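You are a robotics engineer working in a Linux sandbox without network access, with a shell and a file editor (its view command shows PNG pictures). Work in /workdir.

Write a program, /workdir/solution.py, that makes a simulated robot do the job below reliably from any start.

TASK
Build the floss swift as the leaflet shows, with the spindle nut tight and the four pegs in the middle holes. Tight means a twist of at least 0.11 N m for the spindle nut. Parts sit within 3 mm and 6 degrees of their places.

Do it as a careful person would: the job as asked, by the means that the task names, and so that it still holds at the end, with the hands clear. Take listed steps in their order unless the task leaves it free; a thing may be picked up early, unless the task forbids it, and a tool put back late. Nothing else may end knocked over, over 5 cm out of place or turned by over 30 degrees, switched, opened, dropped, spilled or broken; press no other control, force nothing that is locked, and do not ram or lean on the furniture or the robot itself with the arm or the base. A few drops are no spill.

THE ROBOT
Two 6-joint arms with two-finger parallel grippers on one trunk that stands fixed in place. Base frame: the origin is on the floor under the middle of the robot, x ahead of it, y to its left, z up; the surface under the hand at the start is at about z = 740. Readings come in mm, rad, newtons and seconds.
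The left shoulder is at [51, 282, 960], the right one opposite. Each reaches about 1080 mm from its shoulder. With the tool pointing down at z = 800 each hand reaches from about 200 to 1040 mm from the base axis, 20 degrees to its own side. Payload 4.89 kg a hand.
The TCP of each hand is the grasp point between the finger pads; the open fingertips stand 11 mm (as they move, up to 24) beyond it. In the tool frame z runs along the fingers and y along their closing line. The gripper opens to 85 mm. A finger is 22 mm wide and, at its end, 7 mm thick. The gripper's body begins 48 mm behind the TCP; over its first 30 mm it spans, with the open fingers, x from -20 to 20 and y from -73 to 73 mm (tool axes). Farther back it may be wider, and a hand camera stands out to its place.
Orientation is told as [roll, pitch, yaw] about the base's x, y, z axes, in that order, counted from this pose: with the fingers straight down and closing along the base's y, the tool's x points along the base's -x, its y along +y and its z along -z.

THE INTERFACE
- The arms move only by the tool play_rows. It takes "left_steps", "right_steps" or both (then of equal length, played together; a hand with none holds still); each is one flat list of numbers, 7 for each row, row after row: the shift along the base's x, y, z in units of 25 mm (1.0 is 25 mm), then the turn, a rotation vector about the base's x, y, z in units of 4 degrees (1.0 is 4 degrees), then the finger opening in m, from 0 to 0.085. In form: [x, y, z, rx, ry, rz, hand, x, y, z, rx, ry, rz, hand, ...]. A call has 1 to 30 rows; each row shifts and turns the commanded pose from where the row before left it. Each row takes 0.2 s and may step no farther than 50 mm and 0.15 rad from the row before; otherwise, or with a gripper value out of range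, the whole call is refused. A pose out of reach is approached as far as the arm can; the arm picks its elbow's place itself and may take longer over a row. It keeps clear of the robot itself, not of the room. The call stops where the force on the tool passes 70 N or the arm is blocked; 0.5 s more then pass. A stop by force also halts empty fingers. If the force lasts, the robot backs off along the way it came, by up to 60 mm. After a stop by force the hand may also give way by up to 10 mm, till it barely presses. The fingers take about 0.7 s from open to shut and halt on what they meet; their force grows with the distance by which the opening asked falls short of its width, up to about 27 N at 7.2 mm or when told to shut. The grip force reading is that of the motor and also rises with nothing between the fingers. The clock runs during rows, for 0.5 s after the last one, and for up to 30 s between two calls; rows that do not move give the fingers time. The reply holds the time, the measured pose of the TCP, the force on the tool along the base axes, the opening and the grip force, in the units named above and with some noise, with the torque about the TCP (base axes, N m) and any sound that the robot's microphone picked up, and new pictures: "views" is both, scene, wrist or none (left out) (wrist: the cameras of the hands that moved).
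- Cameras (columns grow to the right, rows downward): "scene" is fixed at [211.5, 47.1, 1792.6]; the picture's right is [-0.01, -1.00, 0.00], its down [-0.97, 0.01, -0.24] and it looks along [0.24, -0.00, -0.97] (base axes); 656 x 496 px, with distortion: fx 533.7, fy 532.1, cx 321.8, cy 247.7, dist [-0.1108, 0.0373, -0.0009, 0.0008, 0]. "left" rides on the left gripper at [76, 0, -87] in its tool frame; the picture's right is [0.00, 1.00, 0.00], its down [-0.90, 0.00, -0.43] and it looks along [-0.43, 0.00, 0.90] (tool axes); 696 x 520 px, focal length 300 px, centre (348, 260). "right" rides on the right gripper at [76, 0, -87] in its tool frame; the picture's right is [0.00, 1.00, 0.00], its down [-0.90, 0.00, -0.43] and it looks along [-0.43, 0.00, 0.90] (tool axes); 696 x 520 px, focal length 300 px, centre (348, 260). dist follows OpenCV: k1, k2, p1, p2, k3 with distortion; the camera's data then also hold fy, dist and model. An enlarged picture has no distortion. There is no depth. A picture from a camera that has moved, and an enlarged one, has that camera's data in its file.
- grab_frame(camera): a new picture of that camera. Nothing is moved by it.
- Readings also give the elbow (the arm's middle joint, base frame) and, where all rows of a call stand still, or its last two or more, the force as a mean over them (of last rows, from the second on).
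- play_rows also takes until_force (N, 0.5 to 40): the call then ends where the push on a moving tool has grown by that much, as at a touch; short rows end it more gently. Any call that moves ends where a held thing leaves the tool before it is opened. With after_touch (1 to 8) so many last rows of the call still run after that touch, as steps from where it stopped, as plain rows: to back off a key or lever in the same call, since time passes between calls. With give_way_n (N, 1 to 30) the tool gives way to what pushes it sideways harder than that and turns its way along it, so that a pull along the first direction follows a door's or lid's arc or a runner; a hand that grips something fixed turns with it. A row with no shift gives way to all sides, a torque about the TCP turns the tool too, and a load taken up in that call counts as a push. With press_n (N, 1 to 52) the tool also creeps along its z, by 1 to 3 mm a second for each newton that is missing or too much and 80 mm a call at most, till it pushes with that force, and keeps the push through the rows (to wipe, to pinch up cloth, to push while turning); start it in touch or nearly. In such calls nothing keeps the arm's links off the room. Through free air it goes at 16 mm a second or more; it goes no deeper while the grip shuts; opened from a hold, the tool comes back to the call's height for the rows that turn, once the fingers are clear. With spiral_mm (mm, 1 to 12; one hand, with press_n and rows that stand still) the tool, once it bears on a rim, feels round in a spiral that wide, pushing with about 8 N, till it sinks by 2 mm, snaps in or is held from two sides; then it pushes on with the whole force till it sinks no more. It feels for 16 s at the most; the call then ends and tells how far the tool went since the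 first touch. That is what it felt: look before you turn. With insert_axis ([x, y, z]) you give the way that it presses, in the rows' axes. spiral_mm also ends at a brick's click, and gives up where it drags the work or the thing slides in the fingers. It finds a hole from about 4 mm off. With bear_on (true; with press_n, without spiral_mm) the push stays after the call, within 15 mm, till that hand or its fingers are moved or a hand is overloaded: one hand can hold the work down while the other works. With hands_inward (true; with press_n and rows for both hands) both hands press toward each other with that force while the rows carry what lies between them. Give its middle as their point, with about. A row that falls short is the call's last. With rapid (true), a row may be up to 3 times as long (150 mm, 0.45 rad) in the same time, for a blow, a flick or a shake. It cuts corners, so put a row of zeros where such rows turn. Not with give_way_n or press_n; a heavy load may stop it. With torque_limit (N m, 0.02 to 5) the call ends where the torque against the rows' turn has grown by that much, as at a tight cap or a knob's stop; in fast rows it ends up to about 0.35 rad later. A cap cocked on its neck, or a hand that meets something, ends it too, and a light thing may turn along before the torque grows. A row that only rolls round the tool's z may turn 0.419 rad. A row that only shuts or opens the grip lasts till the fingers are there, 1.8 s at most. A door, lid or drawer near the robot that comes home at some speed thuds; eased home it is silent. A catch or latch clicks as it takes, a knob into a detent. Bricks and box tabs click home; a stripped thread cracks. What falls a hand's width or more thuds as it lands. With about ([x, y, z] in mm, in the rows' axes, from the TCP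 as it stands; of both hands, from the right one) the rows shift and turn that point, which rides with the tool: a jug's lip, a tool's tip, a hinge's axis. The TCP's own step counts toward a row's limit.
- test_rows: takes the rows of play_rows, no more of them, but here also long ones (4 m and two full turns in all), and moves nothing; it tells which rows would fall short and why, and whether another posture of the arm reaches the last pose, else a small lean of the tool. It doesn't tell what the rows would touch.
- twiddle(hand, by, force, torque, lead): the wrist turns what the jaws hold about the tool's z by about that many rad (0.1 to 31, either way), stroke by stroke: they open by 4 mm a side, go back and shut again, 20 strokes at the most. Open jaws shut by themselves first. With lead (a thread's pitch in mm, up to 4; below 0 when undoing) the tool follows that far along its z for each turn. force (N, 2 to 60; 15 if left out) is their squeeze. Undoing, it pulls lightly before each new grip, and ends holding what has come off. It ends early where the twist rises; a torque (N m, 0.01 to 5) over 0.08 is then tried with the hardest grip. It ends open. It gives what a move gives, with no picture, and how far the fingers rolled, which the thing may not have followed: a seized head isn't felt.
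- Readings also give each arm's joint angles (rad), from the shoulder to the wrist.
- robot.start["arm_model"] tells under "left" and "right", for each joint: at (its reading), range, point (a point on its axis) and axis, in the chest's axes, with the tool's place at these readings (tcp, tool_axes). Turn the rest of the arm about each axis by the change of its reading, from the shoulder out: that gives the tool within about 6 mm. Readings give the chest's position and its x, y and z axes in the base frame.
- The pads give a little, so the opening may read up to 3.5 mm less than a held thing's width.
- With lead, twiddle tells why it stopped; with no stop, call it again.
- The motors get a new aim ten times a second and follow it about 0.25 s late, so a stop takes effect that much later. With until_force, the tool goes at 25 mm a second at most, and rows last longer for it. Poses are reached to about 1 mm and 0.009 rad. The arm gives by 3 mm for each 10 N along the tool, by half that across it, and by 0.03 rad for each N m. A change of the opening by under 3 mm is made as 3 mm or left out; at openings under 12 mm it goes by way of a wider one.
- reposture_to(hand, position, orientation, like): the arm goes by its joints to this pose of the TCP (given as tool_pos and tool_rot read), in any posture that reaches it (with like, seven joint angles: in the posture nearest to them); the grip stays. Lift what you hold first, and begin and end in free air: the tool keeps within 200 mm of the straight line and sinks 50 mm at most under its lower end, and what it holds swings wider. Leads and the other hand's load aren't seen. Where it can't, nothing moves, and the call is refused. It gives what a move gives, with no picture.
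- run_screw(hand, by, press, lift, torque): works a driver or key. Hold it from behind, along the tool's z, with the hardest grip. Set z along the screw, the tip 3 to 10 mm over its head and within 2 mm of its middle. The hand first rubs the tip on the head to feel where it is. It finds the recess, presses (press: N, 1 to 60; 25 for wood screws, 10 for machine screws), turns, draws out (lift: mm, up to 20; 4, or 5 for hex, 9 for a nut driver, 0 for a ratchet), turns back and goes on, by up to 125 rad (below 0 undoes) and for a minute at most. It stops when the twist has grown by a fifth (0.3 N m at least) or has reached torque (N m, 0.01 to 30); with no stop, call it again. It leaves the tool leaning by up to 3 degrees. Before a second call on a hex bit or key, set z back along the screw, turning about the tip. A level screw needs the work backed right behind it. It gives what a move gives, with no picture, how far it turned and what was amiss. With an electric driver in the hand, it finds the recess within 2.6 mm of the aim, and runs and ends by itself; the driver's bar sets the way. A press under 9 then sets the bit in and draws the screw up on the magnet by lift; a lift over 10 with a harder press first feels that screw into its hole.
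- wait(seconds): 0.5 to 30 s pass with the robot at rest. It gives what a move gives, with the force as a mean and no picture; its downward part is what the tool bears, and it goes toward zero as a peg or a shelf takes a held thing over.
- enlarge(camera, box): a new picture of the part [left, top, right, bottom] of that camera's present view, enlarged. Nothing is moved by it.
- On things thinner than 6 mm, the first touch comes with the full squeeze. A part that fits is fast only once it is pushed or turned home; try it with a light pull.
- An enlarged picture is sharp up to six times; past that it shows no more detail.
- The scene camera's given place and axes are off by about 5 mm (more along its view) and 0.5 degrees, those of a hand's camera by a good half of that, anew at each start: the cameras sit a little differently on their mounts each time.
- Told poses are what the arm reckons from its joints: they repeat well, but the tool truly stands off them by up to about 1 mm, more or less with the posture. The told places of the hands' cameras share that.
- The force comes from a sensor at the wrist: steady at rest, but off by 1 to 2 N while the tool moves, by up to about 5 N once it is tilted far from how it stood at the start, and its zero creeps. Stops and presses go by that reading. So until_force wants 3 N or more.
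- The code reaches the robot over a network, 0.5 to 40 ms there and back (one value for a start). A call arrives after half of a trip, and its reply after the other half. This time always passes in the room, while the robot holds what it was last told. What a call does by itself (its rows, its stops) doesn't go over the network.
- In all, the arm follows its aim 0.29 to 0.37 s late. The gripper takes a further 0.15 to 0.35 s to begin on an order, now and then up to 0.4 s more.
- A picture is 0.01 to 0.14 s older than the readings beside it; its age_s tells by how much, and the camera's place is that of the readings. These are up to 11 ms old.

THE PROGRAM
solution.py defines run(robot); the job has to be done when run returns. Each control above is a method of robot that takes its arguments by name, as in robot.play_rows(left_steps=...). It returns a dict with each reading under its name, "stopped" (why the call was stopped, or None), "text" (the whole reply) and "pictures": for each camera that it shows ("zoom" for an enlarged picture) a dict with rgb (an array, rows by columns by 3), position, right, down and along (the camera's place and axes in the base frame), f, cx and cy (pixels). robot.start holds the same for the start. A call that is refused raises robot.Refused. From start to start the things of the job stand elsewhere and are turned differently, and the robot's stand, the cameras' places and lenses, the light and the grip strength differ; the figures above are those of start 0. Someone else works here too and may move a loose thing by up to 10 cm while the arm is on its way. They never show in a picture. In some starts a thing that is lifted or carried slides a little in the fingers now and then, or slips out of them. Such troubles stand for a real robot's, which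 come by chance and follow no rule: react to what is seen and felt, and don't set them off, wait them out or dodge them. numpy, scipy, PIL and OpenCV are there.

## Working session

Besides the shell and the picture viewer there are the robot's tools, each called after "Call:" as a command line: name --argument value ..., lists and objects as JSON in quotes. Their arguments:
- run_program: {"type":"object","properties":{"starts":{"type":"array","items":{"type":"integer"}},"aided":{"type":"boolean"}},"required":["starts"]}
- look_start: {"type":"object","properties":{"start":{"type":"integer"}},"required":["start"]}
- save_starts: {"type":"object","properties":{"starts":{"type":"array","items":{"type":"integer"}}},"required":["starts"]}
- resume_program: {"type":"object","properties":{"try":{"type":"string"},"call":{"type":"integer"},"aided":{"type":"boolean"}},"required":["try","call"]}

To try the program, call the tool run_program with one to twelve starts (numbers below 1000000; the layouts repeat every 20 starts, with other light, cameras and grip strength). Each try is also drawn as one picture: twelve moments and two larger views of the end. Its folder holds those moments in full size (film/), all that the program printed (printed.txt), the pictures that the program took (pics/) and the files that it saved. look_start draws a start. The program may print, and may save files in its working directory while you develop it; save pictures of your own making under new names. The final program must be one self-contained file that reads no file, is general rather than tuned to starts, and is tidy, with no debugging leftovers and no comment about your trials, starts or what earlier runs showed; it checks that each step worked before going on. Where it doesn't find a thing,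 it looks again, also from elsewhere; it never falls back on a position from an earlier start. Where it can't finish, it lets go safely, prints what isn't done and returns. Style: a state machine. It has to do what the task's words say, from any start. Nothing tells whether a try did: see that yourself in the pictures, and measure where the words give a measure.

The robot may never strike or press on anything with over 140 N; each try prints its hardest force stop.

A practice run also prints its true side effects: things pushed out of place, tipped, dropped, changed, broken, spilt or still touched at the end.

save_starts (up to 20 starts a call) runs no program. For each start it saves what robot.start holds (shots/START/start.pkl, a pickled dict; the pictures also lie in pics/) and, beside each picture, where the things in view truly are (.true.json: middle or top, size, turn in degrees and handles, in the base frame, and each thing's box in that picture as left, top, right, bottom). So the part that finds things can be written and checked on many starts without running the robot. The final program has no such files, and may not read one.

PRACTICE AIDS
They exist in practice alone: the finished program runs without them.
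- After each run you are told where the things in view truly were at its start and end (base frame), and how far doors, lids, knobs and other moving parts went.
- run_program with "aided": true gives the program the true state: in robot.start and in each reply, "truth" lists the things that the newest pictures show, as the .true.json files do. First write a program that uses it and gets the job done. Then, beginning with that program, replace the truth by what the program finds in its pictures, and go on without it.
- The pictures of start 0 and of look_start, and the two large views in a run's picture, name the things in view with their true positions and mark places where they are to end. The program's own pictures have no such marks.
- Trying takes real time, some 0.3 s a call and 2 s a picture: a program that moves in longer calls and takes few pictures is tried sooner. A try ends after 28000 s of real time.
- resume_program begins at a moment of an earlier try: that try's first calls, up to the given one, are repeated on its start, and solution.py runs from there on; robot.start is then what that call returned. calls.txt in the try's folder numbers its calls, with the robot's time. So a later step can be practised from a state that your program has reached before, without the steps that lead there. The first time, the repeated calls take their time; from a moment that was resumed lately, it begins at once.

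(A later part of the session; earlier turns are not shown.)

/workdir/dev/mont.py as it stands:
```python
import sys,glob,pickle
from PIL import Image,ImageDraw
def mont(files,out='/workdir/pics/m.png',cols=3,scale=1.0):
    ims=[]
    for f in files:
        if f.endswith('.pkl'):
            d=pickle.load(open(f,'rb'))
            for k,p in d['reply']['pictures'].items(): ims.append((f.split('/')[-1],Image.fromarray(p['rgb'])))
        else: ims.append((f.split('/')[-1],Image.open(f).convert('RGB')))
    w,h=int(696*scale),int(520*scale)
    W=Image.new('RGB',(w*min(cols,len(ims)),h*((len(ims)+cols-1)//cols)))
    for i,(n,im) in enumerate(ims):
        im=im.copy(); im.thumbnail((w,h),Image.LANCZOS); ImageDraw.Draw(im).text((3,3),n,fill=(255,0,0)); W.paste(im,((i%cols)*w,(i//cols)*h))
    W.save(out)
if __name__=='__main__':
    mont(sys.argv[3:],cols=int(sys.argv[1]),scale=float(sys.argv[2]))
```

Call:
run_program --starts '[100,101,102,103,104,105,106,107,108,109,110,111]' --aided true

```text
start 100: the program ran to its end; ended at 19 s after 26 calls; force stops 0; side effects: none; picture: runs/013_start100/film.png
truly, at the start (base frame, mm): cross foot middle [495.0, 295.0, 758.0], turned 0.0 degrees; wooden hub middle [538.0, -267.0, 764.0], turned -32.0 degrees; nylon washer middle [490.0, -175.0, 760.0], turned -90.0 degrees; nylon washer middle [570.0, -175.0, 760.0], turned -90.0 degrees; swift arm middle [503.0, 365.0, 757.0], turned 0.0 degrees; swift arm middle [503.0, 430.0, 757.0], turned 0.0 degrees; swift peg middle [405.0, -95.0, 790.0], turned -90.0 degrees; swift peg middle [465.0, -95.0, 790.0], turned -90.0 degrees; swift peg middle [525.0, -95.0, 790.0], turned -90.0 degrees; swift peg middle [585.0, -95.0, 790.0], turned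 -90.0 degrees; spindle nut middle [391.0, -141.0, 756.0], turned -129.0 degrees; swift leaflet middle [819.0, 166.0, 873.0], turned -85.0 degrees; spindle foot middle [500.0, 100.0, 791.0], turned -90.0 degrees; floss swift board middle [495.0, 100.0, 752.0], turned -90.0 degrees
truly, at the end (base frame, mm): cross foot middle [495.0, 295.0, 758.0], turned 0.0 degrees; nylon washer middle [490.0, -175.0, 760.0], turned -90.0 degrees; nylon washer middle [570.0, -175.0, 760.0], turned -90.0 degrees; swift arm middle [503.0, 365.0, 757.0], turned 0.0 degrees; swift arm middle [503.0, 430.0, 757.0], turned 0.0 degrees; swift peg middle [405.0, -95.0, 790.0], turned -90.0 degrees; swift peg middle [465.0, -95.0, 790.0], turned -90.0 degrees; swift peg middle [525.0, -95.0, 790.0], turned -90.0 degrees; swift peg middle [585.0, -95.0, 790.0], turned -90.0 degrees; spindle nut middle [391.0, -141.0, 756.0], turned -129.0 degrees; spindle foot middle [500.0, 100.0, 791.0], turned -90.0 degrees; floss swift board middle [495.0, 100.0, 752.0], turned -90.0 degrees; swift leaflet middle [819.0, 166.0, 873.0], turned -85.0 degrees

start 101: the program ran to its end; ended at 20 s after 26 calls; force stops 0; side effects: none; picture: runs/013_start101/film.png
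truly, at the start (base frame, mm): cross foot middle [495.0, 245.0, 758.0], turned 0.0 degrees; wooden hub middle [466.0, -316.0, 764.0], turned -82.0 degrees; nylon washer middle [490.0, -225.0, 760.0], turned -90.0 degrees; nylon washer middle [570.0, -225.0, 760.0], turned -90.0 degrees; swift arm middle [503.0, 315.0, 757.0], turned 0.0 degrees; swift arm middle [503.0, 380.0, 757.0], turned 0.0 degrees; swift peg middle [405.0, -145.0, 790.0], turned -90.0 degrees; swift peg middle [465.0, -145.0, 790.0], turned -90.0 degrees; swift peg middle [525.0, -145.0, 790.0], turned -90.0 degrees; swift peg middle [585.0, -145.0, 790.0], turned -90.0 degrees; spindle nut middle [391.0, -345.0, 747.0], turned 63.0 degrees; spindle foot middle [500.0, 50.0, 791.0], turned -90.0 degrees; floss swift board middle [495.0, 50.0, 752.0], turned -90.0 degrees; swift leaflet middle [815.0, 101.0, 873.0], turned -76.0 degrees; folded teal t-shirt middle [540.0, -674.0, 771.0], turned -89.0 degrees; folded teal t-shirt middle [550.0, -670.0, 750.0], turned -91.0 degrees
truly, at the end (base frame, mm): cross foot middle [495.0, 245.0, 758.0], turned 0.0 degrees; wooden hub middle [466.0, -316.0, 764.0], turned -82.0 degrees; nylon washer middle [490.0, -225.0, 760.0], turned -90.0 degrees; nylon washer middle [570.0, -225.0, 760.0], turned -90.0 degrees; swift arm middle [503.0, 315.0, 757.0], turned 0.0 degrees; swift arm middle [503.0, 380.0, 757.0], turned 0.0 degrees; swift peg middle [405.0, -145.0, 790.0], turned -90.0 degrees; swift peg middle [465.0, -145.0, 790.0], turned -90.0 degrees; swift peg middle [525.0, -145.0, 790.0], turned -90.0 degrees; swift peg middle [585.0, -145.0, 790.0], turned -90.0 degrees; spindle nut middle [391.0, -345.0, 747.0], turned 63.0 degrees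; spindle foot middle [500.0, 50.0, 791.0], turned -90.0 degrees; floss swift board middle [495.0, 50.0, 752.0], turned -90.0 degrees; swift leaflet middle [815.0, 101.0, 873.0], turned -76.0 degrees

start 102: the program ran to its end; ended at 19 s after 26 calls; force stops 0; side effects: none; picture: runs/013_start102/film.png
truly, at the start (base frame, mm): cross foot middle [395.0, 295.0, 758.0], turned 0.0 degrees; wooden hub middle [425.0, -232.0, 764.0], turned -17.0 degrees; nylon washer middle [390.0, -175.0, 760.0], turned -90.0 degrees; nylon washer middle [470.0, -175.0, 760.0], turned -90.0 degrees; swift arm middle [403.0, 365.0, 757.0], turned 0.0 degrees; swift arm middle [403.0, 430.0, 757.0], turned 0.0 degrees; swift peg middle [305.0, -95.0, 790.0], turned -90.0 degrees; swift peg middle [365.0, -95.0, 790.0], turned -90.0 degrees; swift peg middle [425.0, -95.0, 790.0], turned -90.0 degrees; swift peg middle [485.0, -95.0, 790.0], turned -90.0 degrees; spindle nut middle [333.0, -177.0, 756.0], turned 54.0 degrees; swift leaflet middle [734.0, 79.0, 873.0], turned -81.0 degrees; spindle foot middle [400.0, 100.0, 791.0], turned -90.0 degrees; floss swift board middle [395.0, 100.0, 752.0], turned -90.0 degrees
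truly, at the end (base frame, mm): cross foot middle [395.0, 295.0, 758.0], turned 0.0 degrees; wooden hub middle [425.0, -232.0, 764.0], turned -17.0 degrees; nylon washer middle [390.0, -175.0, 760.0], turned -90.0 degrees; nylon washer middle [470.0, -175.0, 760.0], turned -90.0 degrees; swift arm middle [403.0, 365.0, 757.0], turned 0.0 degrees; swift arm middle [403.0, 430.0, 757.0], turned 0.0 degrees; swift peg middle [305.0, -95.0, 790.0], turned -90.0 degrees; swift peg middle [365.0, -95.0, 790.0], turned -90.0 degrees; swift peg middle [425.0, -95.0, 790.0], turned -90.0 degrees; swift peg middle [485.0, -95.0, 790.0], turned -90.0 degrees; spindle nut middle [333.0, -177.0, 756.0], turned 54.0 degrees; spindle foot middle [400.0, 100.0, 791.0], turned -90.0 degrees; floss swift board middle [395.0, 100.0, 752.0], turned -90.0 degrees; swift leaflet middle [734.0, 79.0, 873.0], turned -81.0 degrees

start 103: the program ran to its end; ended at 18 s after 26 calls; force stops 0; side effects: none; picture: runs/013_start103/film.png
truly, at the start (base frame, mm): cross foot middle [545.0, 195.0, 758.0], turned 0.0 degrees; wooden hub middle [488.0, -390.0, 759.0], turned 83.0 degrees; nylon washer middle [540.0, -275.0, 760.0], turned -90.0 degrees; nylon washer middle [620.0, -275.0, 760.0], turned -90.0 degrees; swift arm middle [553.0, 265.0, 757.0], turned 0.0 degrees; swift arm middle [553.0, 330.0, 757.0], turned 0.0 degrees; swift peg middle [455.0, -195.0, 790.0], turned -90.0 degrees; swift peg middle [515.0, -195.0, 790.0], turned -90.0 degrees; swift peg middle [575.0, -195.0, 790.0], turned -90.0 degrees; swift peg middle [635.0, -195.0, 790.0], turned -90.0 degrees; spindle nut middle [395.0, -254.0, 756.0], turned 48.0 degrees; spindle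 foot middle [550.0, 0.0, 791.0], turned -90.0 degrees; floss swift board middle [545.0, 0.0, 752.0], turned -90.0 degrees; swift leaflet middle [873.0, -26.0, 873.0], turned -106.0 degrees
truly, at the end (base frame, mm): cross foot middle [528.0, 147.0, 758.0], turned -2.0 degrees; nylon washer middle [620.0, -275.0, 760.0], turned -90.0 degrees; swift arm middle [553.0, 265.0, 757.0], turned 0.0 degrees; swift arm middle [553.0, 330.0, 757.0], turned 0.0 degrees; swift peg middle [455.0, -195.0, 790.0], turned -90.0 degrees; swift peg middle [515.0, -195.0, 790.0], turned -90.0 degrees; swift peg middle [575.0, -195.0, 790.0], turned -90.0 degrees; swift peg middle [635.0, -195.0, 790.0], turned -90.0 degrees; spindle nut middle [395.0, -254.0, 756.0], turned 48.0 degrees; spindle foot middle [550.0, 0.0, 791.0], turned -90.0 degrees; floss swift board middle [545.0, 0.0, 752.0], turned -90.0 degrees; swift leaflet middle [873.0, -26.0, 873.0], turned -106.0 degrees

start 104: the program ran to its end; ended at 19 s after 26 calls; force stops 0; side effects: none; picture: runs/013_start104/film.png
truly, at the start (base frame, mm): cross foot middle [545.0, 195.0, 758.0], turned 0.0 degrees; wooden hub middle [477.0, -387.0, 760.0], turned 73.0 degrees; nylon washer middle [540.0, -275.0, 760.0], turned -90.0 degrees; nylon washer middle [620.0, -275.0, 760.0], turned -90.0 degrees; swift arm middle [553.0, 265.0, 757.0], turned 0.0 degrees; swift arm middle [553.0, 330.0, 757.0], turned 0.0 degrees; swift peg middle [455.0, -195.0, 790.0], turned -90.0 degrees; swift peg middle [515.0, -195.0, 790.0], turned -90.0 degrees; swift peg middle [575.0, -195.0, 790.0], turned -90.0 degrees; swift peg middle [635.0, -195.0, 790.0], turned -90.0 degrees; spindle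 nut middle [397.0, -278.0, 756.0], turned 171.0 degrees; spindle foot middle [550.0, 0.0, 791.0], turned -90.0 degrees; floss swift board middle [545.0, 0.0, 752.0], turned -90.0 degrees; swift leaflet middle [856.0, -80.0, 873.0], turned -101.0 degrees
truly, at the end (base frame, mm): cross foot middle [545.0, 195.0, 758.0], turned 0.0 degrees; nylon washer middle [620.0, -275.0, 760.0], turned -90.0 degrees; swift arm middle [553.0, 265.0, 757.0], turned 0.0 degrees; swift arm middle [553.0, 330.0, 757.0], turned 0.0 degrees; swift peg middle [455.0, -195.0, 790.0], turned -90.0 degrees; swift peg middle [515.0, -195.0, 790.0], turned -90.0 degrees; swift peg middle [575.0, -195.0, 790.0], turned -90.0 degrees; swift peg middle [635.0, -195.0, 790.0], turned -90.0 degrees; spindle foot middle [550.0, 0.0, 791.0], turned -90.0 degrees; floss swift board middle [545.0, 0.0, 752.0], turned -90.0 degrees; swift leaflet middle [856.0, -80.0, 873.0], turned -101.0 degrees

start 105: the program ran to its end; ended at 21 s after 26 calls; force stops 0; side effects: none; picture: runs/013_start105/film.png
truly, at the start (base frame, mm): cross foot middle [595.0, 295.0, 758.0], turned 0.0 degrees; wooden hub middle [465.0, -155.0, 764.0], turned -143.0 degrees; nylon washer middle [590.0, -175.0, 760.0], turned -90.0 degrees; nylon washer middle [670.0, -175.0, 760.0], turned -90.0 degrees; swift arm middle [603.0, 365.0, 757.0], turned 0.0 degrees; swift arm middle [603.0, 430.0, 757.0], turned 0.0 degrees; swift peg middle [505.0, -95.0, 790.0], turned -90.0 degrees; swift peg middle [565.0, -95.0, 790.0], turned -90.0 degrees; swift peg middle [625.0, -95.0, 790.0], turned -90.0 degrees; swift peg middle [685.0, -95.0, 790.0], turned -90.0 degrees; spindle nut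 middle [455.0, -277.0, 751.0], turned 6.0 degrees; spindle foot middle [600.0, 100.0, 791.0], turned -90.0 degrees; swift leaflet middle [926.0, 78.0, 873.0], turned -93.0 degrees; floss swift board middle [595.0, 100.0, 752.0], turned -90.0 degrees
truly, at the end (base frame, mm): cross foot middle [538.0, 278.0, 758.0], turned -1.0 degrees; wooden hub middle [465.0, -155.0, 764.0], turned -143.0 degrees; nylon washer middle [590.0, -175.0, 760.0], turned -90.0 degrees; nylon washer middle [670.0, -175.0, 760.0], turned -90.0 degrees; swift arm middle [603.0, 365.0, 757.0], turned 0.0 degrees; swift arm middle [603.0, 430.0, 757.0], turned 0.0 degrees; swift peg middle [505.0, -95.0, 790.0], turned -90.0 degrees; swift peg middle [565.0, -95.0, 790.0], turned -90.0 degrees; swift peg middle [625.0, -95.0, 790.0], turned -90.0 degrees; swift peg middle [685.0, -95.0, 790.0], turned -90.0 degrees; spindle nut middle [455.0, -277.0, 751.0], turned 6.0 degrees; spindle foot middle [600.0, 100.0, 791.0], turned -90.0 degrees; floss swift board middle [595.0, 100.0, 752.0], turned -90.0 degrees; swift leaflet middle [926.0, 78.0, 873.0], turned -93.0 degrees

start 106: the program ran to its end; ended at 20 s after 26 calls; force stops 0; side effects: none; picture: runs/013_start106/film.png
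truly, at the start (base frame, mm): cross foot middle [545.0, 145.0, 758.0], turned 0.0 degrees; wooden hub middle [501.0, -386.0, 764.0], turned -48.0 degrees; nylon washer middle [540.0, -325.0, 760.0], turned -90.0 degrees; nylon washer middle [620.0, -325.0, 760.0], turned -90.0 degrees; swift arm middle [553.0, 215.0, 757.0], turned 0.0 degrees; swift arm middle [553.0, 280.0, 757.0], turned 0.0 degrees; swift peg middle [455.0, -245.0, 790.0], turned -90.0 degrees; swift peg middle [515.0, -245.0, 790.0], turned -90.0 degrees; swift peg middle [575.0, -245.0, 790.0], turned -90.0 degrees; swift peg middle [635.0, -245.0, 790.0], turned -90.0 degrees; spindle nut middle [414.0, -441.0, 747.0], turned 166.0 degrees; spindle foot middle [550.0, -50.0, 791.0], turned -90.0 degrees; floss swift board middle [545.0, -50.0, 752.0], turned -90.0 degrees; swift leaflet middle [881.0, -63.0, 873.0], turned -96.0 degrees
truly, at the end (base frame, mm): cross foot middle [545.0, 145.0, 758.0], turned 0.0 degrees; nylon washer middle [540.0, -325.0, 760.0], turned -90.0 degrees; nylon washer middle [620.0, -325.0, 760.0], turned -90.0 degrees; swift arm middle [553.0, 215.0, 757.0], turned 0.0 degrees; swift arm middle [553.0, 280.0, 757.0], turned 0.0 degrees; swift peg middle [455.0, -245.0, 790.0], turned -90.0 degrees; swift peg middle [515.0, -245.0, 790.0], turned -90.0 degrees; swift peg middle [575.0, -245.0, 790.0], turned -90.0 degrees; swift peg middle [635.0, -245.0, 790.0], turned -90.0 degrees; spindle nut middle [414.0, -441.0, 747.0], turned 166.0 degrees; spindle foot middle [550.0, -50.0, 791.0], turned -90.0 degrees; floss swift board middle [545.0, -50.0, 752.0], turned -90.0 degrees; swift leaflet middle [881.0, -63.0, 873.0], turned -96.0 degrees

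start 107: the program ran to its end; ended at 20 s after 26 calls; force stops 0; side effects: none; picture: runs/013_start107/film.png
truly, at the start (base frame, mm): cross foot middle [595.0, 145.0, 758.0], turned 0.0 degrees; wooden hub middle [761.0, -342.0, 761.0], turned -101.0 degrees; nylon washer middle [590.0, -325.0, 760.0], turned -90.0 degrees; nylon washer middle [670.0, -325.0, 760.0], turned -90.0 degrees; swift arm middle [603.0, 215.0, 757.0], turned 0.0 degrees; swift arm middle [603.0, 280.0, 757.0], turned 0.0 degrees; swift peg middle [505.0, -245.0, 790.0], turned -90.0 degrees; swift peg middle [565.0, -245.0, 790.0], turned -90.0 degrees; swift peg middle [625.0, -245.0, 790.0], turned -90.0 degrees; swift peg middle [685.0, -245.0, 790.0], turned -90.0 degrees; spindle nut middle [520.0, -400.0, 756.0], turned 81.0 degrees; spindle foot middle [600.0, -50.0, 791.0], turned -90.0 degrees; floss swift board middle [595.0, -50.0, 752.0], turned -90.0 degrees; folded teal t-shirt middle [640.0, -775.0, 771.0], turned -89.0 degrees
truly, at the end (base frame, mm): cross foot middle [595.0, 145.0, 758.0], turned 0.0 degrees; wooden hub middle [761.0, -342.0, 761.0], turned -101.0 degrees; nylon washer middle [670.0, -325.0, 760.0], turned -90.0 degrees; swift arm middle [603.0, 215.0, 757.0], turned 0.0 degrees; swift arm middle [603.0, 280.0, 757.0], turned 0.0 degrees; swift peg middle [505.0, -245.0, 790.0], turned -90.0 degrees; swift peg middle [565.0, -245.0, 790.0], turned -90.0 degrees; swift peg middle [625.0, -245.0, 790.0], turned -90.0 degrees; swift peg middle [685.0, -245.0, 790.0], turned -90.0 degrees; spindle foot middle [600.0, -50.0, 791.0], turned -90.0 degrees; floss swift board middle [595.0, -50.0, 752.0], turned -90.0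 degrees; swift leaflet middle [907.0, 15.0, 873.0], turned -80.0 degrees

start 108: the program ran to its end; ended at 19 s after 26 calls; force stops 0; side effects: none; picture: runs/013_start108/film.png
truly, at the start (base frame, mm): cross foot middle [545.0, 245.0, 758.0], turned 0.0 degrees; wooden hub middle [556.0, -309.0, 764.0], turned -90.0 degrees; nylon washer middle [540.0, -225.0, 760.0], turned -90.0 degrees; nylon washer middle [620.0, -225.0, 760.0], turned -90.0 degrees; swift arm middle [553.0, 315.0, 757.0], turned 0.0 degrees; swift arm middle [553.0, 380.0, 757.0], turned 0.0 degrees; swift peg middle [455.0, -145.0, 790.0], turned -90.0 degrees; swift peg middle [515.0, -145.0, 790.0], turned -90.0 degrees; swift peg middle [575.0, -145.0, 790.0], turned -90.0 degrees; swift peg middle [635.0, -145.0, 790.0], turned -90.0 degrees; spindle nut middle [452.0, -328.0, 751.0], turned -46.0 degrees; spindle foot middle [550.0, 50.0, 791.0], turned -90.0 degrees; floss swift board middle [545.0, 50.0, 752.0], turned -90.0 degrees; swift leaflet middle [866.0, 179.0, 873.0], turned -102.0 degrees; folded teal t-shirt middle [590.0, -674.0, 771.0], turned -89.0 degrees; folded teal t-shirt middle [600.0, -670.0, 750.0], turned -91.0 degrees
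truly, at the end (base frame, mm): cross foot middle [545.0, 245.0, 758.0], turned 0.0 degrees; wooden hub middle [556.0, -309.0, 764.0], turned -90.0 degrees; nylon washer middle [620.0, -225.0, 760.0], turned -90.0 degrees; swift arm middle [553.0, 315.0, 757.0], turned 0.0 degrees; swift arm middle [553.0, 380.0, 757.0], turned 0.0 degrees; swift peg middle [455.0, -145.0, 790.0], turned -90.0 degrees; swift peg middle [515.0, -145.0, 790.0], turned -90.0 degrees; swift peg middle [575.0, -145.0, 790.0], turned -90.0 degrees; swift peg middle [635.0, -145.0, 790.0], turned -90.0 degrees; spindle foot middle [550.0, 50.0, 791.0], turned -90.0 degrees; floss swift board middle [545.0, 50.0, 752.0], turned -90.0 degrees; swift leaflet middle [866.0, 179.0, 873.0], turned -102.0 degrees

start 109: the program ran to its end; ended at 20 s after 26 calls; force stops 0; side effects: none; picture: runs/013_start109/film.png
truly, at the start (base frame, mm): cross foot middle [445.0, 245.0, 758.0], turned 0.0 degrees; wooden hub middle [594.0, -231.0, 764.0], turned -92.0 degrees; nylon washer middle [440.0, -225.0, 760.0], turned -90.0 degrees; nylon washer middle [520.0, -225.0, 760.0], turned -90.0 degrees; swift arm middle [453.0, 315.0, 757.0], turned 0.0 degrees; swift arm middle [453.0, 380.0, 757.0], turned 0.0 degrees; swift peg middle [355.0, -145.0, 790.0], turned -90.0 degrees; swift peg middle [415.0, -145.0, 790.0], turned -90.0 degrees; swift peg middle [475.0, -145.0, 790.0], turned -90.0 degrees; swift peg middle [535.0, -145.0, 790.0], turned -90.0 degrees; spindle nut middle [373.0, -296.0, 756.0], turned 141.0 degrees; spindle foot middle [450.0, 50.0, 791.0], turned -90.0 degrees; teal t-shirt middle [865.0, -506.0, 768.0], its own corners (two of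 the hem, then the upper outer ends) [[802.0, -488.0, 742.0], [831.0, -575.0, 742.0], [861.0, -602.0, 741.0], [821.0, -424.0, 741.0]], the middle of its top edge [965.0, -527.0, 742.0], 20% lying open; swift leaflet middle [765.0, 89.0, 873.0], turned -98.0 degrees; floss swift board middle [445.0, 50.0, 752.0], turned -90.0 degrees; folded teal t-shirt middle [490.0, -675.0, 771.0], turned -89.0 degrees
truly, at the end (base frame, mm): cross foot middle [445.0, 245.0, 758.0], turned 0.0 degrees; wooden hub middle [594.0, -231.0, 764.0], turned -92.0 degrees; nylon washer middle [440.0, -225.0, 760.0], turned -90.0 degrees; nylon washer middle [520.0, -225.0, 760.0], turned -90.0 degrees; swift arm middle [453.0, 315.0, 757.0], turned 0.0 degrees; swift arm middle [453.0, 380.0, 757.0], turned 0.0 degrees; swift peg middle [355.0, -145.0, 790.0], turned -90.0 degrees; swift peg middle [415.0, -145.0, 790.0], turned -90.0 degrees; swift peg middle [475.0, -145.0, 790.0], turned -90.0 degrees; swift peg middle [535.0, -145.0, 790.0], turned -90.0 degrees; spindle nut middle [373.0, -296.0, 756.0], turned 141.0 degrees; spindle foot middle [450.0, 50.0, 791.0], turned -90.0 degrees; floss swift board middle [445.0, 50.0, 752.0], turned -90.0 degrees; swift leaflet middle [765.0, 89.0, 873.0], turned -98.0 degrees

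start 110: the program ran to its end; ended at 18 s after 26 calls; force stops 0; side effects: none; picture: runs/013_start110/film.png
truly, at the start (base frame, mm): cross foot middle [495.0, 195.0, 758.0], turned 0.0 degrees; wooden hub middle [392.0, -345.0, 764.0], turned 55.0 degrees; nylon washer middle [490.0, -275.0, 760.0], turned -90.0 degrees; nylon washer middle [570.0, -275.0, 760.0], turned -90.0 degrees; swift arm middle [503.0, 265.0, 757.0], turned 0.0 degrees; swift arm middle [503.0, 330.0, 757.0], turned 0.0 degrees; swift peg middle [405.0, -195.0, 790.0], turned -90.0 degrees; swift peg middle [465.0, -195.0, 790.0], turned -90.0 degrees; swift peg middle [525.0, -195.0, 790.0], turned -90.0 degrees; swift peg middle [585.0, -195.0, 790.0], turned -90.0 degrees; spindle nut middle [444.0, -278.0, 756.0], turned -139.0 degrees; swift leaflet middle [816.0, -55.0, 873.0], turned -94.0 degrees; spindle foot middle [500.0, 0.0, 791.0], turned -90.0 degrees; floss swift board middle [495.0, 0.0, 752.0], turned -90.0 degrees
truly, at the end (base frame, mm): cross foot middle [495.0, 195.0, 758.0], turned 0.0 degrees; wooden hub middle [392.0, -345.0, 764.0], turned 55.0 degrees; nylon washer middle [490.0, -275.0, 760.0], turned -90.0 degrees; nylon washer middle [570.0, -275.0, 760.0], turned -90.0 degrees; swift arm middle [503.0, 265.0, 757.0], turned 0.0 degrees; swift arm middle [503.0, 330.0, 757.0], turned 0.0 degrees; swift peg middle [405.0, -195.0, 790.0], turned -90.0 degrees; swift peg middle [465.0, -195.0, 790.0], turned -90.0 degrees; swift peg middle [525.0, -195.0, 790.0], turned -90.0 degrees; swift peg middle [585.0, -195.0, 790.0], turned -90.0 degrees; spindle nut middle [444.0, -278.0, 756.0], turned -139.0 degrees; spindle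 foot middle [500.0, 0.0, 791.0], turned -90.0 degrees; floss swift board middle [495.0, 0.0, 752.0], turned -90.0 degrees; swift leaflet middle [816.0, -55.0, 873.0], turned -94.0 degrees

start 111: the program ran to its end; ended at 20 s after 26 calls; force stops 0; side effects: none; picture: runs/013_start111/film.png
truly, at the start (base frame, mm): cross foot middle [545.0, 195.0, 758.0], turned 0.0 degrees; wooden hub middle [558.0, -395.0, 755.0], turned -147.0 degrees; nylon washer middle [540.0, -275.0, 760.0], turned -90.0 degrees; nylon washer middle [620.0, -275.0, 760.0], turned -90.0 degrees; swift arm middle [558.0, 395.0, 748.0], turned -177.0 degrees; swift arm middle [553.0, 330.0, 757.0], turned 0.0 degrees; swift peg middle [455.0, -195.0, 790.0], turned -90.0 degrees; swift peg middle [515.0, -195.0, 790.0], turned -90.0 degrees; swift peg middle [575.0, -195.0, 790.0], turned -90.0 degrees; swift peg middle [635.0, -195.0, 790.0], turned -90.0 degrees; spindle nut middle [425.0, -368.0, 756.0], turned 78.0 degrees; swift leaflet middle [825.0, 15.0, 873.0], turned -90.0 degrees; spindle foot middle [550.0, 0.0, 791.0], turned -90.0 degrees; floss swift board middle [545.0, 0.0, 752.0], turned -90.0 degrees
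truly, at the end (base frame, mm): cross foot middle [545.0, 195.0, 758.0], turned 0.0 degrees; wooden hub middle [558.0, -395.0, 755.0], turned -147.0 degrees; nylon washer middle [540.0, -275.0, 760.0], turned -90.0 degrees; nylon washer middle [620.0, -275.0, 760.0], turned -90.0 degrees; swift arm middle [558.0, 395.0, 748.0], turned -177.0 degrees; swift arm middle [553.0, 330.0, 757.0], turned 0.0 degrees; swift peg middle [455.0, -195.0, 790.0], turned -90.0 degrees; swift peg middle [515.0, -195.0, 790.0], turned -90.0 degrees; swift peg middle [575.0, -195.0, 790.0], turned -90.0 degrees; swift peg middle [635.0, -195.0, 790.0], turned -90.0 degrees; spindle nut middle [425.0, -368.0, 756.0], turned 78.0 degrees; spindle foot middle [550.0, 0.0, 791.0], turned -90.0 degrees; floss swift board middle [545.0, 0.0, 752.0], turned -90.0 degrees; swift leaflet middle [825.0, 15.0, 873.0], turned -90.0 degrees
```

Call:
run_program --starts '[112,113,114,115,116,117,118,119]' --aided true

```text
start 112: the program ran to its end; ended at 20 s after 26 calls; force stops 0; side effects: none; picture: runs/014_start112/film.png
truly, at the start (base frame, mm): cross foot middle [445.0, 345.0, 758.0], turned 0.0 degrees; wooden hub middle [624.0, -117.0, 755.0], turned 128.0 degrees; nylon washer middle [440.0, -125.0, 760.0], turned -90.0 degrees; nylon washer middle [520.0, -125.0, 760.0], turned -90.0 degrees; swift arm middle [453.0, 415.0, 757.0], turned 0.0 degrees; swift arm middle [453.0, 480.0, 757.0], turned 0.0 degrees; swift peg middle [355.0, -45.0, 790.0], turned -90.0 degrees; swift peg middle [415.0, -45.0, 790.0], turned -90.0 degrees; swift peg middle [475.0, -45.0, 790.0], turned -90.0 degrees; swift peg middle [535.0, -45.0, 790.0], turned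 -90.0 degrees; spindle nut middle [347.0, -161.0, 756.0], turned 90.0 degrees; spindle foot middle [450.0, 150.0, 791.0], turned -90.0 degrees; floss swift board middle [445.0, 150.0, 752.0], turned -90.0 degrees; swift leaflet middle [783.0, 123.0, 873.0], turned -85.0 degrees
truly, at the end (base frame, mm): cross foot middle [445.0, 345.0, 758.0], turned 0.0 degrees; wooden hub middle [624.0, -117.0, 755.0], turned 128.0 degrees; nylon washer middle [440.0, -125.0, 760.0], turned -90.0 degrees; nylon washer middle [520.0, -125.0, 760.0], turned -90.0 degrees; swift arm middle [453.0, 415.0, 757.0], turned 0.0 degrees; swift arm middle [453.0, 480.0, 757.0], turned 0.0 degrees; swift peg middle [355.0, -45.0, 790.0], turned -90.0 degrees; swift peg middle [415.0, -45.0, 790.0], turned -90.0 degrees; swift peg middle [475.0, -45.0, 790.0], turned -90.0 degrees; swift peg middle [535.0, -45.0, 790.0], turned -90.0 degrees; spindle nut middle [347.0, -161.0, 756.0], turned 90.0 degrees; spindle foot middle [450.0, 150.0, 791.0], turned -90.0 degrees; floss swift board middle [445.0, 150.0, 752.0], turned -90.0 degrees; swift leaflet middle [783.0, 123.0, 873.0], turned -85.0 degrees

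start 113: the program ran to its end; ended at 20 s after 26 calls; force stops 0; side effects: none; picture: runs/014_start113/film.png
truly, at the start (base frame, mm): cross foot middle [395.0, 245.0, 758.0], turned 0.0 degrees; wooden hub middle [497.0, -338.0, 760.0], turned 136.0 degrees; nylon washer middle [390.0, -225.0, 760.0], turned -90.0 degrees; nylon washer middle [470.0, -225.0, 760.0], turned -90.0 degrees; swift arm middle [403.0, 315.0, 757.0], turned 0.0 degrees; swift arm middle [403.0, 380.0, 757.0], turned 0.0 degrees; swift peg middle [305.0, -145.0, 790.0], turned -90.0 degrees; swift peg middle [365.0, -145.0, 790.0], turned -90.0 degrees; swift peg middle [425.0, -145.0, 790.0], turned -90.0 degrees; swift peg middle [485.0, -145.0, 790.0], turned -90.0 degrees; spindle nut middle [339.0, -254.0, 756.0], turned -142.0 degrees; swift leaflet middle [698.0, 155.0, 873.0], turned -97.0 degrees; teal t-shirt middle [815.0, -506.0, 768.0], its own corners (two of the hem, then the upper outer ends) [[752.0, -488.0, 742.0], [781.0, -575.0, 742.0], [811.0, -602.0, 741.0], [771.0, -423.0, 741.0]], the middle of its top edge [915.0, -527.0, 742.0], 20% lying open; spindle foot middle [400.0, 50.0, 791.0], turned -90.0 degrees
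truly, at the end (base frame, mm): cross foot middle [395.0, 245.0, 758.0], turned 0.0 degrees; nylon washer middle [390.0, -225.0, 760.0], turned -90.0 degrees; nylon washer middle [470.0, -225.0, 760.0], turned -90.0 degrees; swift arm middle [403.0, 315.0, 757.0], turned 0.0 degrees; swift arm middle [403.0, 380.0, 757.0], turned 0.0 degrees; swift peg middle [305.0, -145.0, 790.0], turned -90.0 degrees; swift peg middle [365.0, -145.0, 790.0], turned -90.0 degrees; swift peg middle [425.0, -145.0, 790.0], turned -90.0 degrees; swift peg middle [485.0, -145.0, 790.0], turned -90.0 degrees; spindle nut middle [339.0, -254.0, 756.0], turned -142.0 degrees; spindle foot middle [400.0, 50.0, 791.0], turned -90.0 degrees; floss swift board middle [395.0, 50.0, 752.0], turned -90.0 degrees; swift leaflet middle [698.0, 155.0, 873.0], turned -97.0 degrees

start 114: the program ran to its end; ended at 20 s after 26 calls; force stops 0; side effects: none; picture: runs/014_start114/film.png
truly, at the start (base frame, mm): cross foot middle [595.0, 295.0, 758.0], turned 0.0 degrees; wooden hub middle [456.0, -244.0, 764.0], turned -4.0 degrees; nylon washer middle [590.0, -175.0, 760.0], turned -90.0 degrees; nylon washer middle [670.0, -175.0, 760.0], turned -90.0 degrees; swift arm middle [603.0, 515.0, 748.0], turned 5.0 degrees; swift arm middle [603.0, 430.0, 757.0], turned 0.0 degrees; swift peg middle [505.0, -95.0, 790.0], turned -90.0 degrees; swift peg middle [565.0, -95.0, 790.0], turned -90.0 degrees; swift peg middle [625.0, -95.0, 790.0], turned -90.0 degrees; swift peg middle [685.0, -95.0, 790.0], turned -90.0 degrees; spindle nut middle [524.0, -167.0, 756.0], turned 18.0 degrees; spindle foot middle [600.0, 100.0, 791.0], turned -90.0 degrees; floss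 swift board middle [595.0, 100.0, 752.0], turned -90.0 degrees
truly, at the end (base frame, mm): cross foot middle [623.0, 384.0, 758.0], turned -3.0 degrees; wooden hub middle [456.0, -244.0, 764.0], turned -4.0 degrees; nylon washer middle [590.0, -175.0, 760.0], turned -90.0 degrees; nylon washer middle [670.0, -175.0, 760.0], turned -90.0 degrees; swift arm middle [603.0, 515.0, 748.0], turned 5.0 degrees; swift arm middle [603.0, 430.0, 757.0], turned 0.0 degrees; swift peg middle [505.0, -95.0, 790.0], turned -90.0 degrees; swift peg middle [565.0, -95.0, 790.0], turned -90.0 degrees; swift peg middle [625.0, -95.0, 790.0], turned -90.0 degrees; swift peg middle [685.0, -95.0, 790.0], turned -90.0 degrees; spindle nut middle [524.0, -167.0, 756.0], turned 18.0 degrees; spindle foot middle [600.0, 100.0, 791.0], turned -90.0 degrees; floss swift board middle [595.0, 100.0, 752.0], turned -90.0 degrees; swift leaflet middle [926.0, 78.0, 873.0], turned -75.0 degrees

start 115: the program ran to its end; ended at 18 s after 26 calls; force stops 0; side effects: none; picture: runs/014_start115/film.png
truly, at the start (base frame, mm): cross foot middle [395.0, 345.0, 758.0], turned 0.0 degrees; wooden hub middle [511.0, -187.0, 764.0], turned 67.0 degrees; nylon washer middle [390.0, -125.0, 760.0], turned -90.0 degrees; nylon washer middle [470.0, -125.0, 760.0], turned -90.0 degrees; swift arm middle [403.0, 415.0, 757.0], turned 0.0 degrees; swift arm middle [403.0, 480.0, 757.0], turned 0.0 degrees; swift peg middle [305.0, -45.0, 790.0], turned -90.0 degrees; swift peg middle [365.0, -45.0, 790.0], turned -90.0 degrees; swift peg middle [425.0, -45.0, 790.0], turned -90.0 degrees; swift peg middle [485.0, -45.0, 790.0], turned -90.0 degrees; spindle nut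 middle [310.0, -215.0, 756.0], turned -159.0 degrees; swift leaflet middle [708.0, 234.0, 873.0], turned -100.0 degrees; spindle foot middle [400.0, 150.0, 791.0], turned -90.0 degrees; floss swift board middle [395.0, 150.0, 752.0], turned -90.0 degrees
truly, at the end (base frame, mm): cross foot middle [395.0, 345.0, 758.0], turned 0.0 degrees; wooden hub middle [511.0, -187.0, 764.0], turned 67.0 degrees; nylon washer middle [390.0, -125.0, 760.0], turned -90.0 degrees; nylon washer middle [470.0, -125.0, 760.0], turned -90.0 degrees; swift arm middle [403.0, 415.0, 757.0], turned 0.0 degrees; swift arm middle [403.0, 480.0, 757.0], turned 0.0 degrees; swift peg middle [305.0, -45.0, 790.0], turned -90.0 degrees; swift peg middle [365.0, -45.0, 790.0], turned -90.0 degrees; swift peg middle [425.0, -45.0, 790.0], turned -90.0 degrees; swift peg middle [485.0, -45.0, 790.0], turned -90.0 degrees; spindle nut middle [310.0, -215.0, 756.0], turned -159.0 degrees; spindle foot middle [400.0, 150.0, 791.0], turned -90.0 degrees; floss swift board middle [395.0, 150.0, 752.0], turned -90.0 degrees; swift leaflet middle [708.0, 234.0, 873.0], turned -100.0 degrees

start 116: the program ran to its end; ended at 19 s after 26 calls; force stops 0; side effects: none; picture: runs/014_start116/film.png
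truly, at the start (base frame, mm): cross foot middle [595.0, 245.0, 758.0], turned 0.0 degrees; wooden hub middle [455.0, -279.0, 764.0], turned -157.0 degrees; nylon washer middle [590.0, -225.0, 760.0], turned -90.0 degrees; nylon washer middle [670.0, -225.0, 760.0], turned -90.0 degrees; swift arm middle [603.0, 315.0, 757.0], turned 0.0 degrees; swift arm middle [603.0, 380.0, 757.0], turned 0.0 degrees; swift peg middle [505.0, -145.0, 790.0], turned -90.0 degrees; swift peg middle [565.0, -145.0, 790.0], turned -90.0 degrees; swift peg middle [625.0, -145.0, 790.0], turned -90.0 degrees; swift peg middle [685.0, -145.0, 790.0], turned -90.0 degrees; spindle nut middle [523.0, -349.0, 747.0], turned -90.0 degrees; spindle foot middle [600.0, 50.0, 791.0], turned -90.0 degrees; floss swift board middle [595.0, 50.0, 752.0], turned -90.0 degrees; folded teal t-shirt middle [640.0, -674.0, 771.0], turned -89.0 degrees; folded teal t-shirt middle [650.0, -670.0, 750.0], turned -91.0 degrees
truly, at the end (base frame, mm): cross foot middle [595.0, 245.0, 758.0], turned 0.0 degrees; wooden hub middle [455.0, -279.0, 764.0], turned -157.0 degrees; nylon washer middle [590.0, -225.0, 760.0], turned -90.0 degrees; nylon washer middle [670.0, -225.0, 760.0], turned -90.0 degrees; swift arm middle [603.0, 315.0, 757.0], turned 0.0 degrees; swift arm middle [603.0, 380.0, 757.0], turned 0.0 degrees; swift peg middle [505.0, -145.0, 790.0], turned -90.0 degrees; swift peg middle [565.0, -145.0, 790.0], turned -90.0 degrees; swift peg middle [625.0, -145.0, 790.0], turned -90.0 degrees; swift peg middle [685.0, -145.0, 790.0], turned -90.0 degrees; spindle nut middle [523.0, -349.0, 747.0], turned -90.0 degrees; spindle foot middle [600.0, 50.0, 791.0], turned -90.0 degrees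; floss swift board middle [595.0, 50.0, 752.0], turned -90.0 degrees; swift leaflet middle [939.0, 48.0, 873.0], turned -82.0 degrees

start 117: the program ran to its end; ended at 21 s after 26 calls; force stops 0; side effects: none; picture: runs/014_start117/film.png
truly, at the start (base frame, mm): cross foot middle [695.0, 245.0, 758.0], turned 0.0 degrees; wooden hub middle [845.0, -256.0, 764.0], turned 88.0 degrees; nylon washer middle [690.0, -225.0, 760.0], turned -90.0 degrees; nylon washer middle [770.0, -225.0, 760.0], turned -90.0 degrees; swift arm middle [703.0, 315.0, 757.0], turned 0.0 degrees; swift arm middle [703.0, 380.0, 757.0], turned 0.0 degrees; swift peg middle [605.0, -145.0, 790.0], turned -90.0 degrees; swift peg middle [665.0, -145.0, 790.0], turned -90.0 degrees; swift peg middle [725.0, -145.0, 790.0], turned -90.0 degrees; swift peg middle [785.0, -145.0, 790.0], turned -90.0 degrees; spindle nut middle [576.0, -344.0, 747.0], turned -20.0 degrees; spindle foot middle [700.0, 50.0, 791.0], turned -90.0 degrees; floss swift board middle [695.0, 50.0, 752.0], turned -90.0 degrees; swift leaflet middle [981.0, 135.0, 873.0], turned -92.0 degrees
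truly, at the end (base frame, mm): cross foot middle [695.0, 245.0, 758.0], turned 0.0 degrees; wooden hub middle [845.0, -256.0, 764.0], turned 88.0 degrees; nylon washer middle [770.0, -225.0, 760.0], turned -90.0 degrees; swift arm middle [703.0, 315.0, 757.0], turned 0.0 degrees; swift arm middle [703.0, 380.0, 757.0], turned 0.0 degrees; swift peg middle [605.0, -145.0, 790.0], turned -90.0 degrees; swift peg middle [665.0, -145.0, 790.0], turned -90.0 degrees; swift peg middle [725.0, -145.0, 790.0], turned -90.0 degrees; swift peg middle [785.0, -145.0, 790.0], turned -90.0 degrees; spindle nut middle [576.0, -344.0, 747.0], turned -20.0 degrees; spindle foot middle [700.0, 50.0, 791.0], turned -90.0 degrees; floss swift board middle [695.0, 50.0, 752.0], turned -90.0 degrees; swift leaflet middle [981.0, 135.0, 873.0], turned -92.0 degrees

start 118: the program ran to its end; ended at 20 s after 26 calls; force stops 0; side effects: none; picture: runs/014_start118/film.png
truly, at the start (base frame, mm): cross foot middle [445.0, 345.0, 758.0], turned 0.0 degrees; wooden hub middle [390.0, -96.0, 764.0], turned 95.0 degrees; nylon washer middle [440.0, -125.0, 760.0], turned -90.0 degrees; nylon washer middle [520.0, -125.0, 760.0], turned -90.0 degrees; swift arm middle [453.0, 415.0, 757.0], turned 0.0 degrees; swift arm middle [453.0, 480.0, 757.0], turned 0.0 degrees; swift peg middle [355.0, -45.0, 790.0], turned -90.0 degrees; swift peg middle [415.0, -45.0, 790.0], turned -90.0 degrees; swift peg middle [475.0, -45.0, 790.0], turned -90.0 degrees; swift peg middle [535.0, -45.0, 790.0], turned -90.0 degrees; spindle nut middle [344.0, -215.0, 756.0], turned 0.0 degrees; swift leaflet middle [778.0, 74.0, 873.0], turned -104.0 degrees; spindle foot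 middle [450.0, 150.0, 791.0], turned -90.0 degrees; floss swift board middle [445.0, 150.0, 752.0], turned -90.0 degrees
truly, at the end (base frame, mm): cross foot middle [445.0, 345.0, 758.0], turned 0.0 degrees; wooden hub middle [390.0, -96.0, 764.0], turned 95.0 degrees; nylon washer middle [520.0, -125.0, 760.0], turned -90.0 degrees; swift arm middle [453.0, 415.0, 757.0], turned 0.0 degrees; swift arm middle [453.0, 480.0, 757.0], turned 0.0 degrees; swift peg middle [355.0, -45.0, 790.0], turned -90.0 degrees; swift peg middle [415.0, -45.0, 790.0], turned -90.0 degrees; swift peg middle [475.0, -45.0, 790.0], turned -90.0 degrees; swift peg middle [535.0, -45.0, 790.0], turned -90.0 degrees; spindle nut middle [344.0, -215.0, 756.0], turned 0.0 degrees; spindle foot middle [450.0, 150.0, 791.0], turned -90.0 degrees; floss swift board middle [445.0, 150.0, 752.0], turned -90.0 degrees; swift leaflet middle [778.0, 74.0, 873.0], turned -104.0 degrees

start 119: the program ran to its end; ended at 20 s after 26 calls; force stops 0; side effects: none; picture: runs/014_start119/film.png
truly, at the start (base frame, mm): cross foot middle [395.0, 245.0, 758.0], turned 0.0 degrees; wooden hub middle [528.0, -234.0, 764.0], turned 87.0 degrees; nylon washer middle [390.0, -225.0, 760.0], turned -90.0 degrees; nylon washer middle [470.0, -225.0, 760.0], turned -90.0 degrees; swift arm middle [403.0, 315.0, 757.0], turned 0.0 degrees; swift arm middle [403.0, 380.0, 757.0], turned 0.0 degrees; swift peg middle [305.0, -145.0, 790.0], turned -90.0 degrees; swift peg middle [365.0, -145.0, 790.0], turned -90.0 degrees; swift peg middle [425.0, -145.0, 790.0], turned -90.0 degrees; swift peg middle [485.0, -145.0, 790.0], turned -90.0 degrees; spindle nut middle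 [244.0, -234.0, 756.0], turned 17.0 degrees; spindle foot middle [400.0, 50.0, 791.0], turned -90.0 degrees; swift leaflet middle [734.0, 3.0, 873.0], turned -108.0 degrees; floss swift board middle [395.0, 50.0, 752.0], turned -90.0 degrees; teal t-shirt middle [815.0, -506.0, 768.0], its own corners (two of the hem, then the upper outer ends) [[752.0, -488.0, 742.0], [781.0, -575.0, 742.0], [811.0, -602.0, 741.0], [771.0, -423.0, 741.0]], the middle of its top edge [915.0, -527.0, 742.0], 20% lying open
truly, at the end (base frame, mm): cross foot middle [395.0, 245.0, 758.0], turned 0.0 degrees; wooden hub middle [528.0, -234.0, 764.0], turned 87.0 degrees; nylon washer middle [390.0, -225.0, 760.0], turned -90.0 degrees; nylon washer middle [470.0, -225.0, 760.0], turned -90.0 degrees; swift arm middle [403.0, 315.0, 757.0], turned 0.0 degrees; swift arm middle [403.0, 380.0, 757.0], turned 0.0 degrees; swift peg middle [305.0, -145.0, 790.0], turned -90.0 degrees; swift peg middle [365.0, -145.0, 790.0], turned -90.0 degrees; swift peg middle [425.0, -145.0, 790.0], turned -90.0 degrees; swift peg middle [485.0, -145.0, 790.0], turned -90.0 degrees; spindle nut middle [244.0, -234.0, 756.0], turned 17.0 degrees; spindle foot middle [400.0, 50.0, 791.0], turned -90.0 degrees; floss swift board middle [395.0, 50.0, 752.0], turned -90.0 degrees; swift leaflet middle [734.0, 3.0, 873.0], turned -108.0 degrees
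```

```bash
cd /workdir; ls runs | tr '\n' ' '; tail -2 runs/013_start100/log.txt | cut -c1-1200; python3 dev/mont.py 5 0.55 runs/01[34]_start1*/c00?_surveyR.pkl
```

```text
002_start11 003_start0 004_start0 005_start0 006_start0 006_start10 006_start9 007_start0 008_start0 009_start0 010_start0 011_start0 012_start0 013_start100 013_start101 013_start102 013_start103 013_start104 013_start105 013_start106 013_start107 013_start108 013_start109 013_start110 013_start111 014_start112 014_start113 014_start114 014_start115 014_start116 014_start117 014_start118 014_start119 {'stopped': None, 'text': 'right hand would fall short: row 2 (row 2: joint 3 at its end (1 is at the shoulder); short by 440.0 mm and 0.0 rad; no clear posture reaches the last pose from here)', 'right hand would fall short': 'row 2 (row 2: joint 3 at its end (1 is at the shoulder); short by 440.0 mm and 0.0 rad; no clear posture reaches the last pose from here)', 'truth': [{'name': 'cross foot', 'centre': [495.0, 295.0, 758.0], 'size': [220.0, 40.0, 18.0], 'yaw': 0.0, 'tilt': 180, 'foot_top_z': [749.0, 767.0]}, {'name': 'wooden hub', 'centre': [538.0, -267.0, 764.0], 'size': [40.0, 40.0, 30.0], 'yaw': -32.0, 'tilt': 0, 'foot_top_z': [749.0, 779.0]}, {'name': 'nylon washer', 'centre': [490.0, -175.0, 760.0], 'size': [30.0, 30.0, 5.0], 'yaw': -90.0, 'tilt': 0, 'foot_top_z': [758.0, 763.0]}, {'name': 'nylon washer', 'centre': [570.0, -175.0, 760.0], 'size': [30.0, 30.0, 5.0], 'yaw': -90.0, 'tilt': 0, 'foot_top_z': [758.0, 763.0]}, {'name': 'swift arm', 'centre': [503.0, 365.0, 757.0], 'size': [270.0, 30.0, 16.0], 'yaw': 0.0, 'tilt': 0, 'foot_top_z': [749.0, 765.0]}, {'name': 'swift arm', 'centre': [503.0, 430.0, 757.0], 'size': [270.0, 30.0, 16.0], 'yaw': 0.0, 'tilt': 180, 'foot_top
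{'stopped': None, 'text': 'every row is in reach', 'every row is in reach': '', 'truth': [{'name': 'cross foot', 'centre': [495.0, 295.0, 758.0], 'size': [220.0, 40.0, 18.0], 'yaw': 0.0, 'tilt': 180, 'foot_top_z': [749.0, 767.0]}, {'name': 'wooden hub', 'centre': [538.0, -267.0, 764.0], 'size': [40.0, 40.0, 30.0], 'yaw': -32.0, 'tilt': 0, 'foot_top_z': [749.0, 779.0]}, {'name': 'nylon washer', 'centre': [490.0, -175.0, 760.0], 'size': [30.0, 30.0, 5.0], 'yaw': -90.0, 'tilt': 0, 'foot_top_z': [758.0, 763.0]}, {'name': 'nylon washer', 'centre': [570.0, -175.0, 760.0], 'size': [30.0, 30.0, 5.0], 'yaw': -90.0, 'tilt': 0, 'foot_top_z': [758.0, 763.0]}, {'name': 'swift arm', 'centre': [503.0, 365.0, 757.0], 'size': [270.0, 30.0, 16.0], 'yaw': 0.0, 'tilt': 0, 'foot_top_z': [749.0, 765.0]}, {'name': 'swift arm', 'centre': [503.0, 430.0, 757.0], 'size': [270.0, 30.0, 16.0], 'yaw': 0.0, 'tilt': 180, 'foot_top_z': [749.0, 765.0]}, {'name': 'swift peg', 'centre': [405.0, -95.0, 790.0], 'size': [19.0, 19.0, 79.0], 'yaw': -90.0, 'tilt': 0, 'foot_top_z': [751.0, 830.0]}, {'name': 'swift peg', 'centre': [465.0, -95.0, 790.0], 'size': [19.0, 19.0, 79.0], 'yaw': -90.0, 'tilt': 0, 'foot_top_z': [751.
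```

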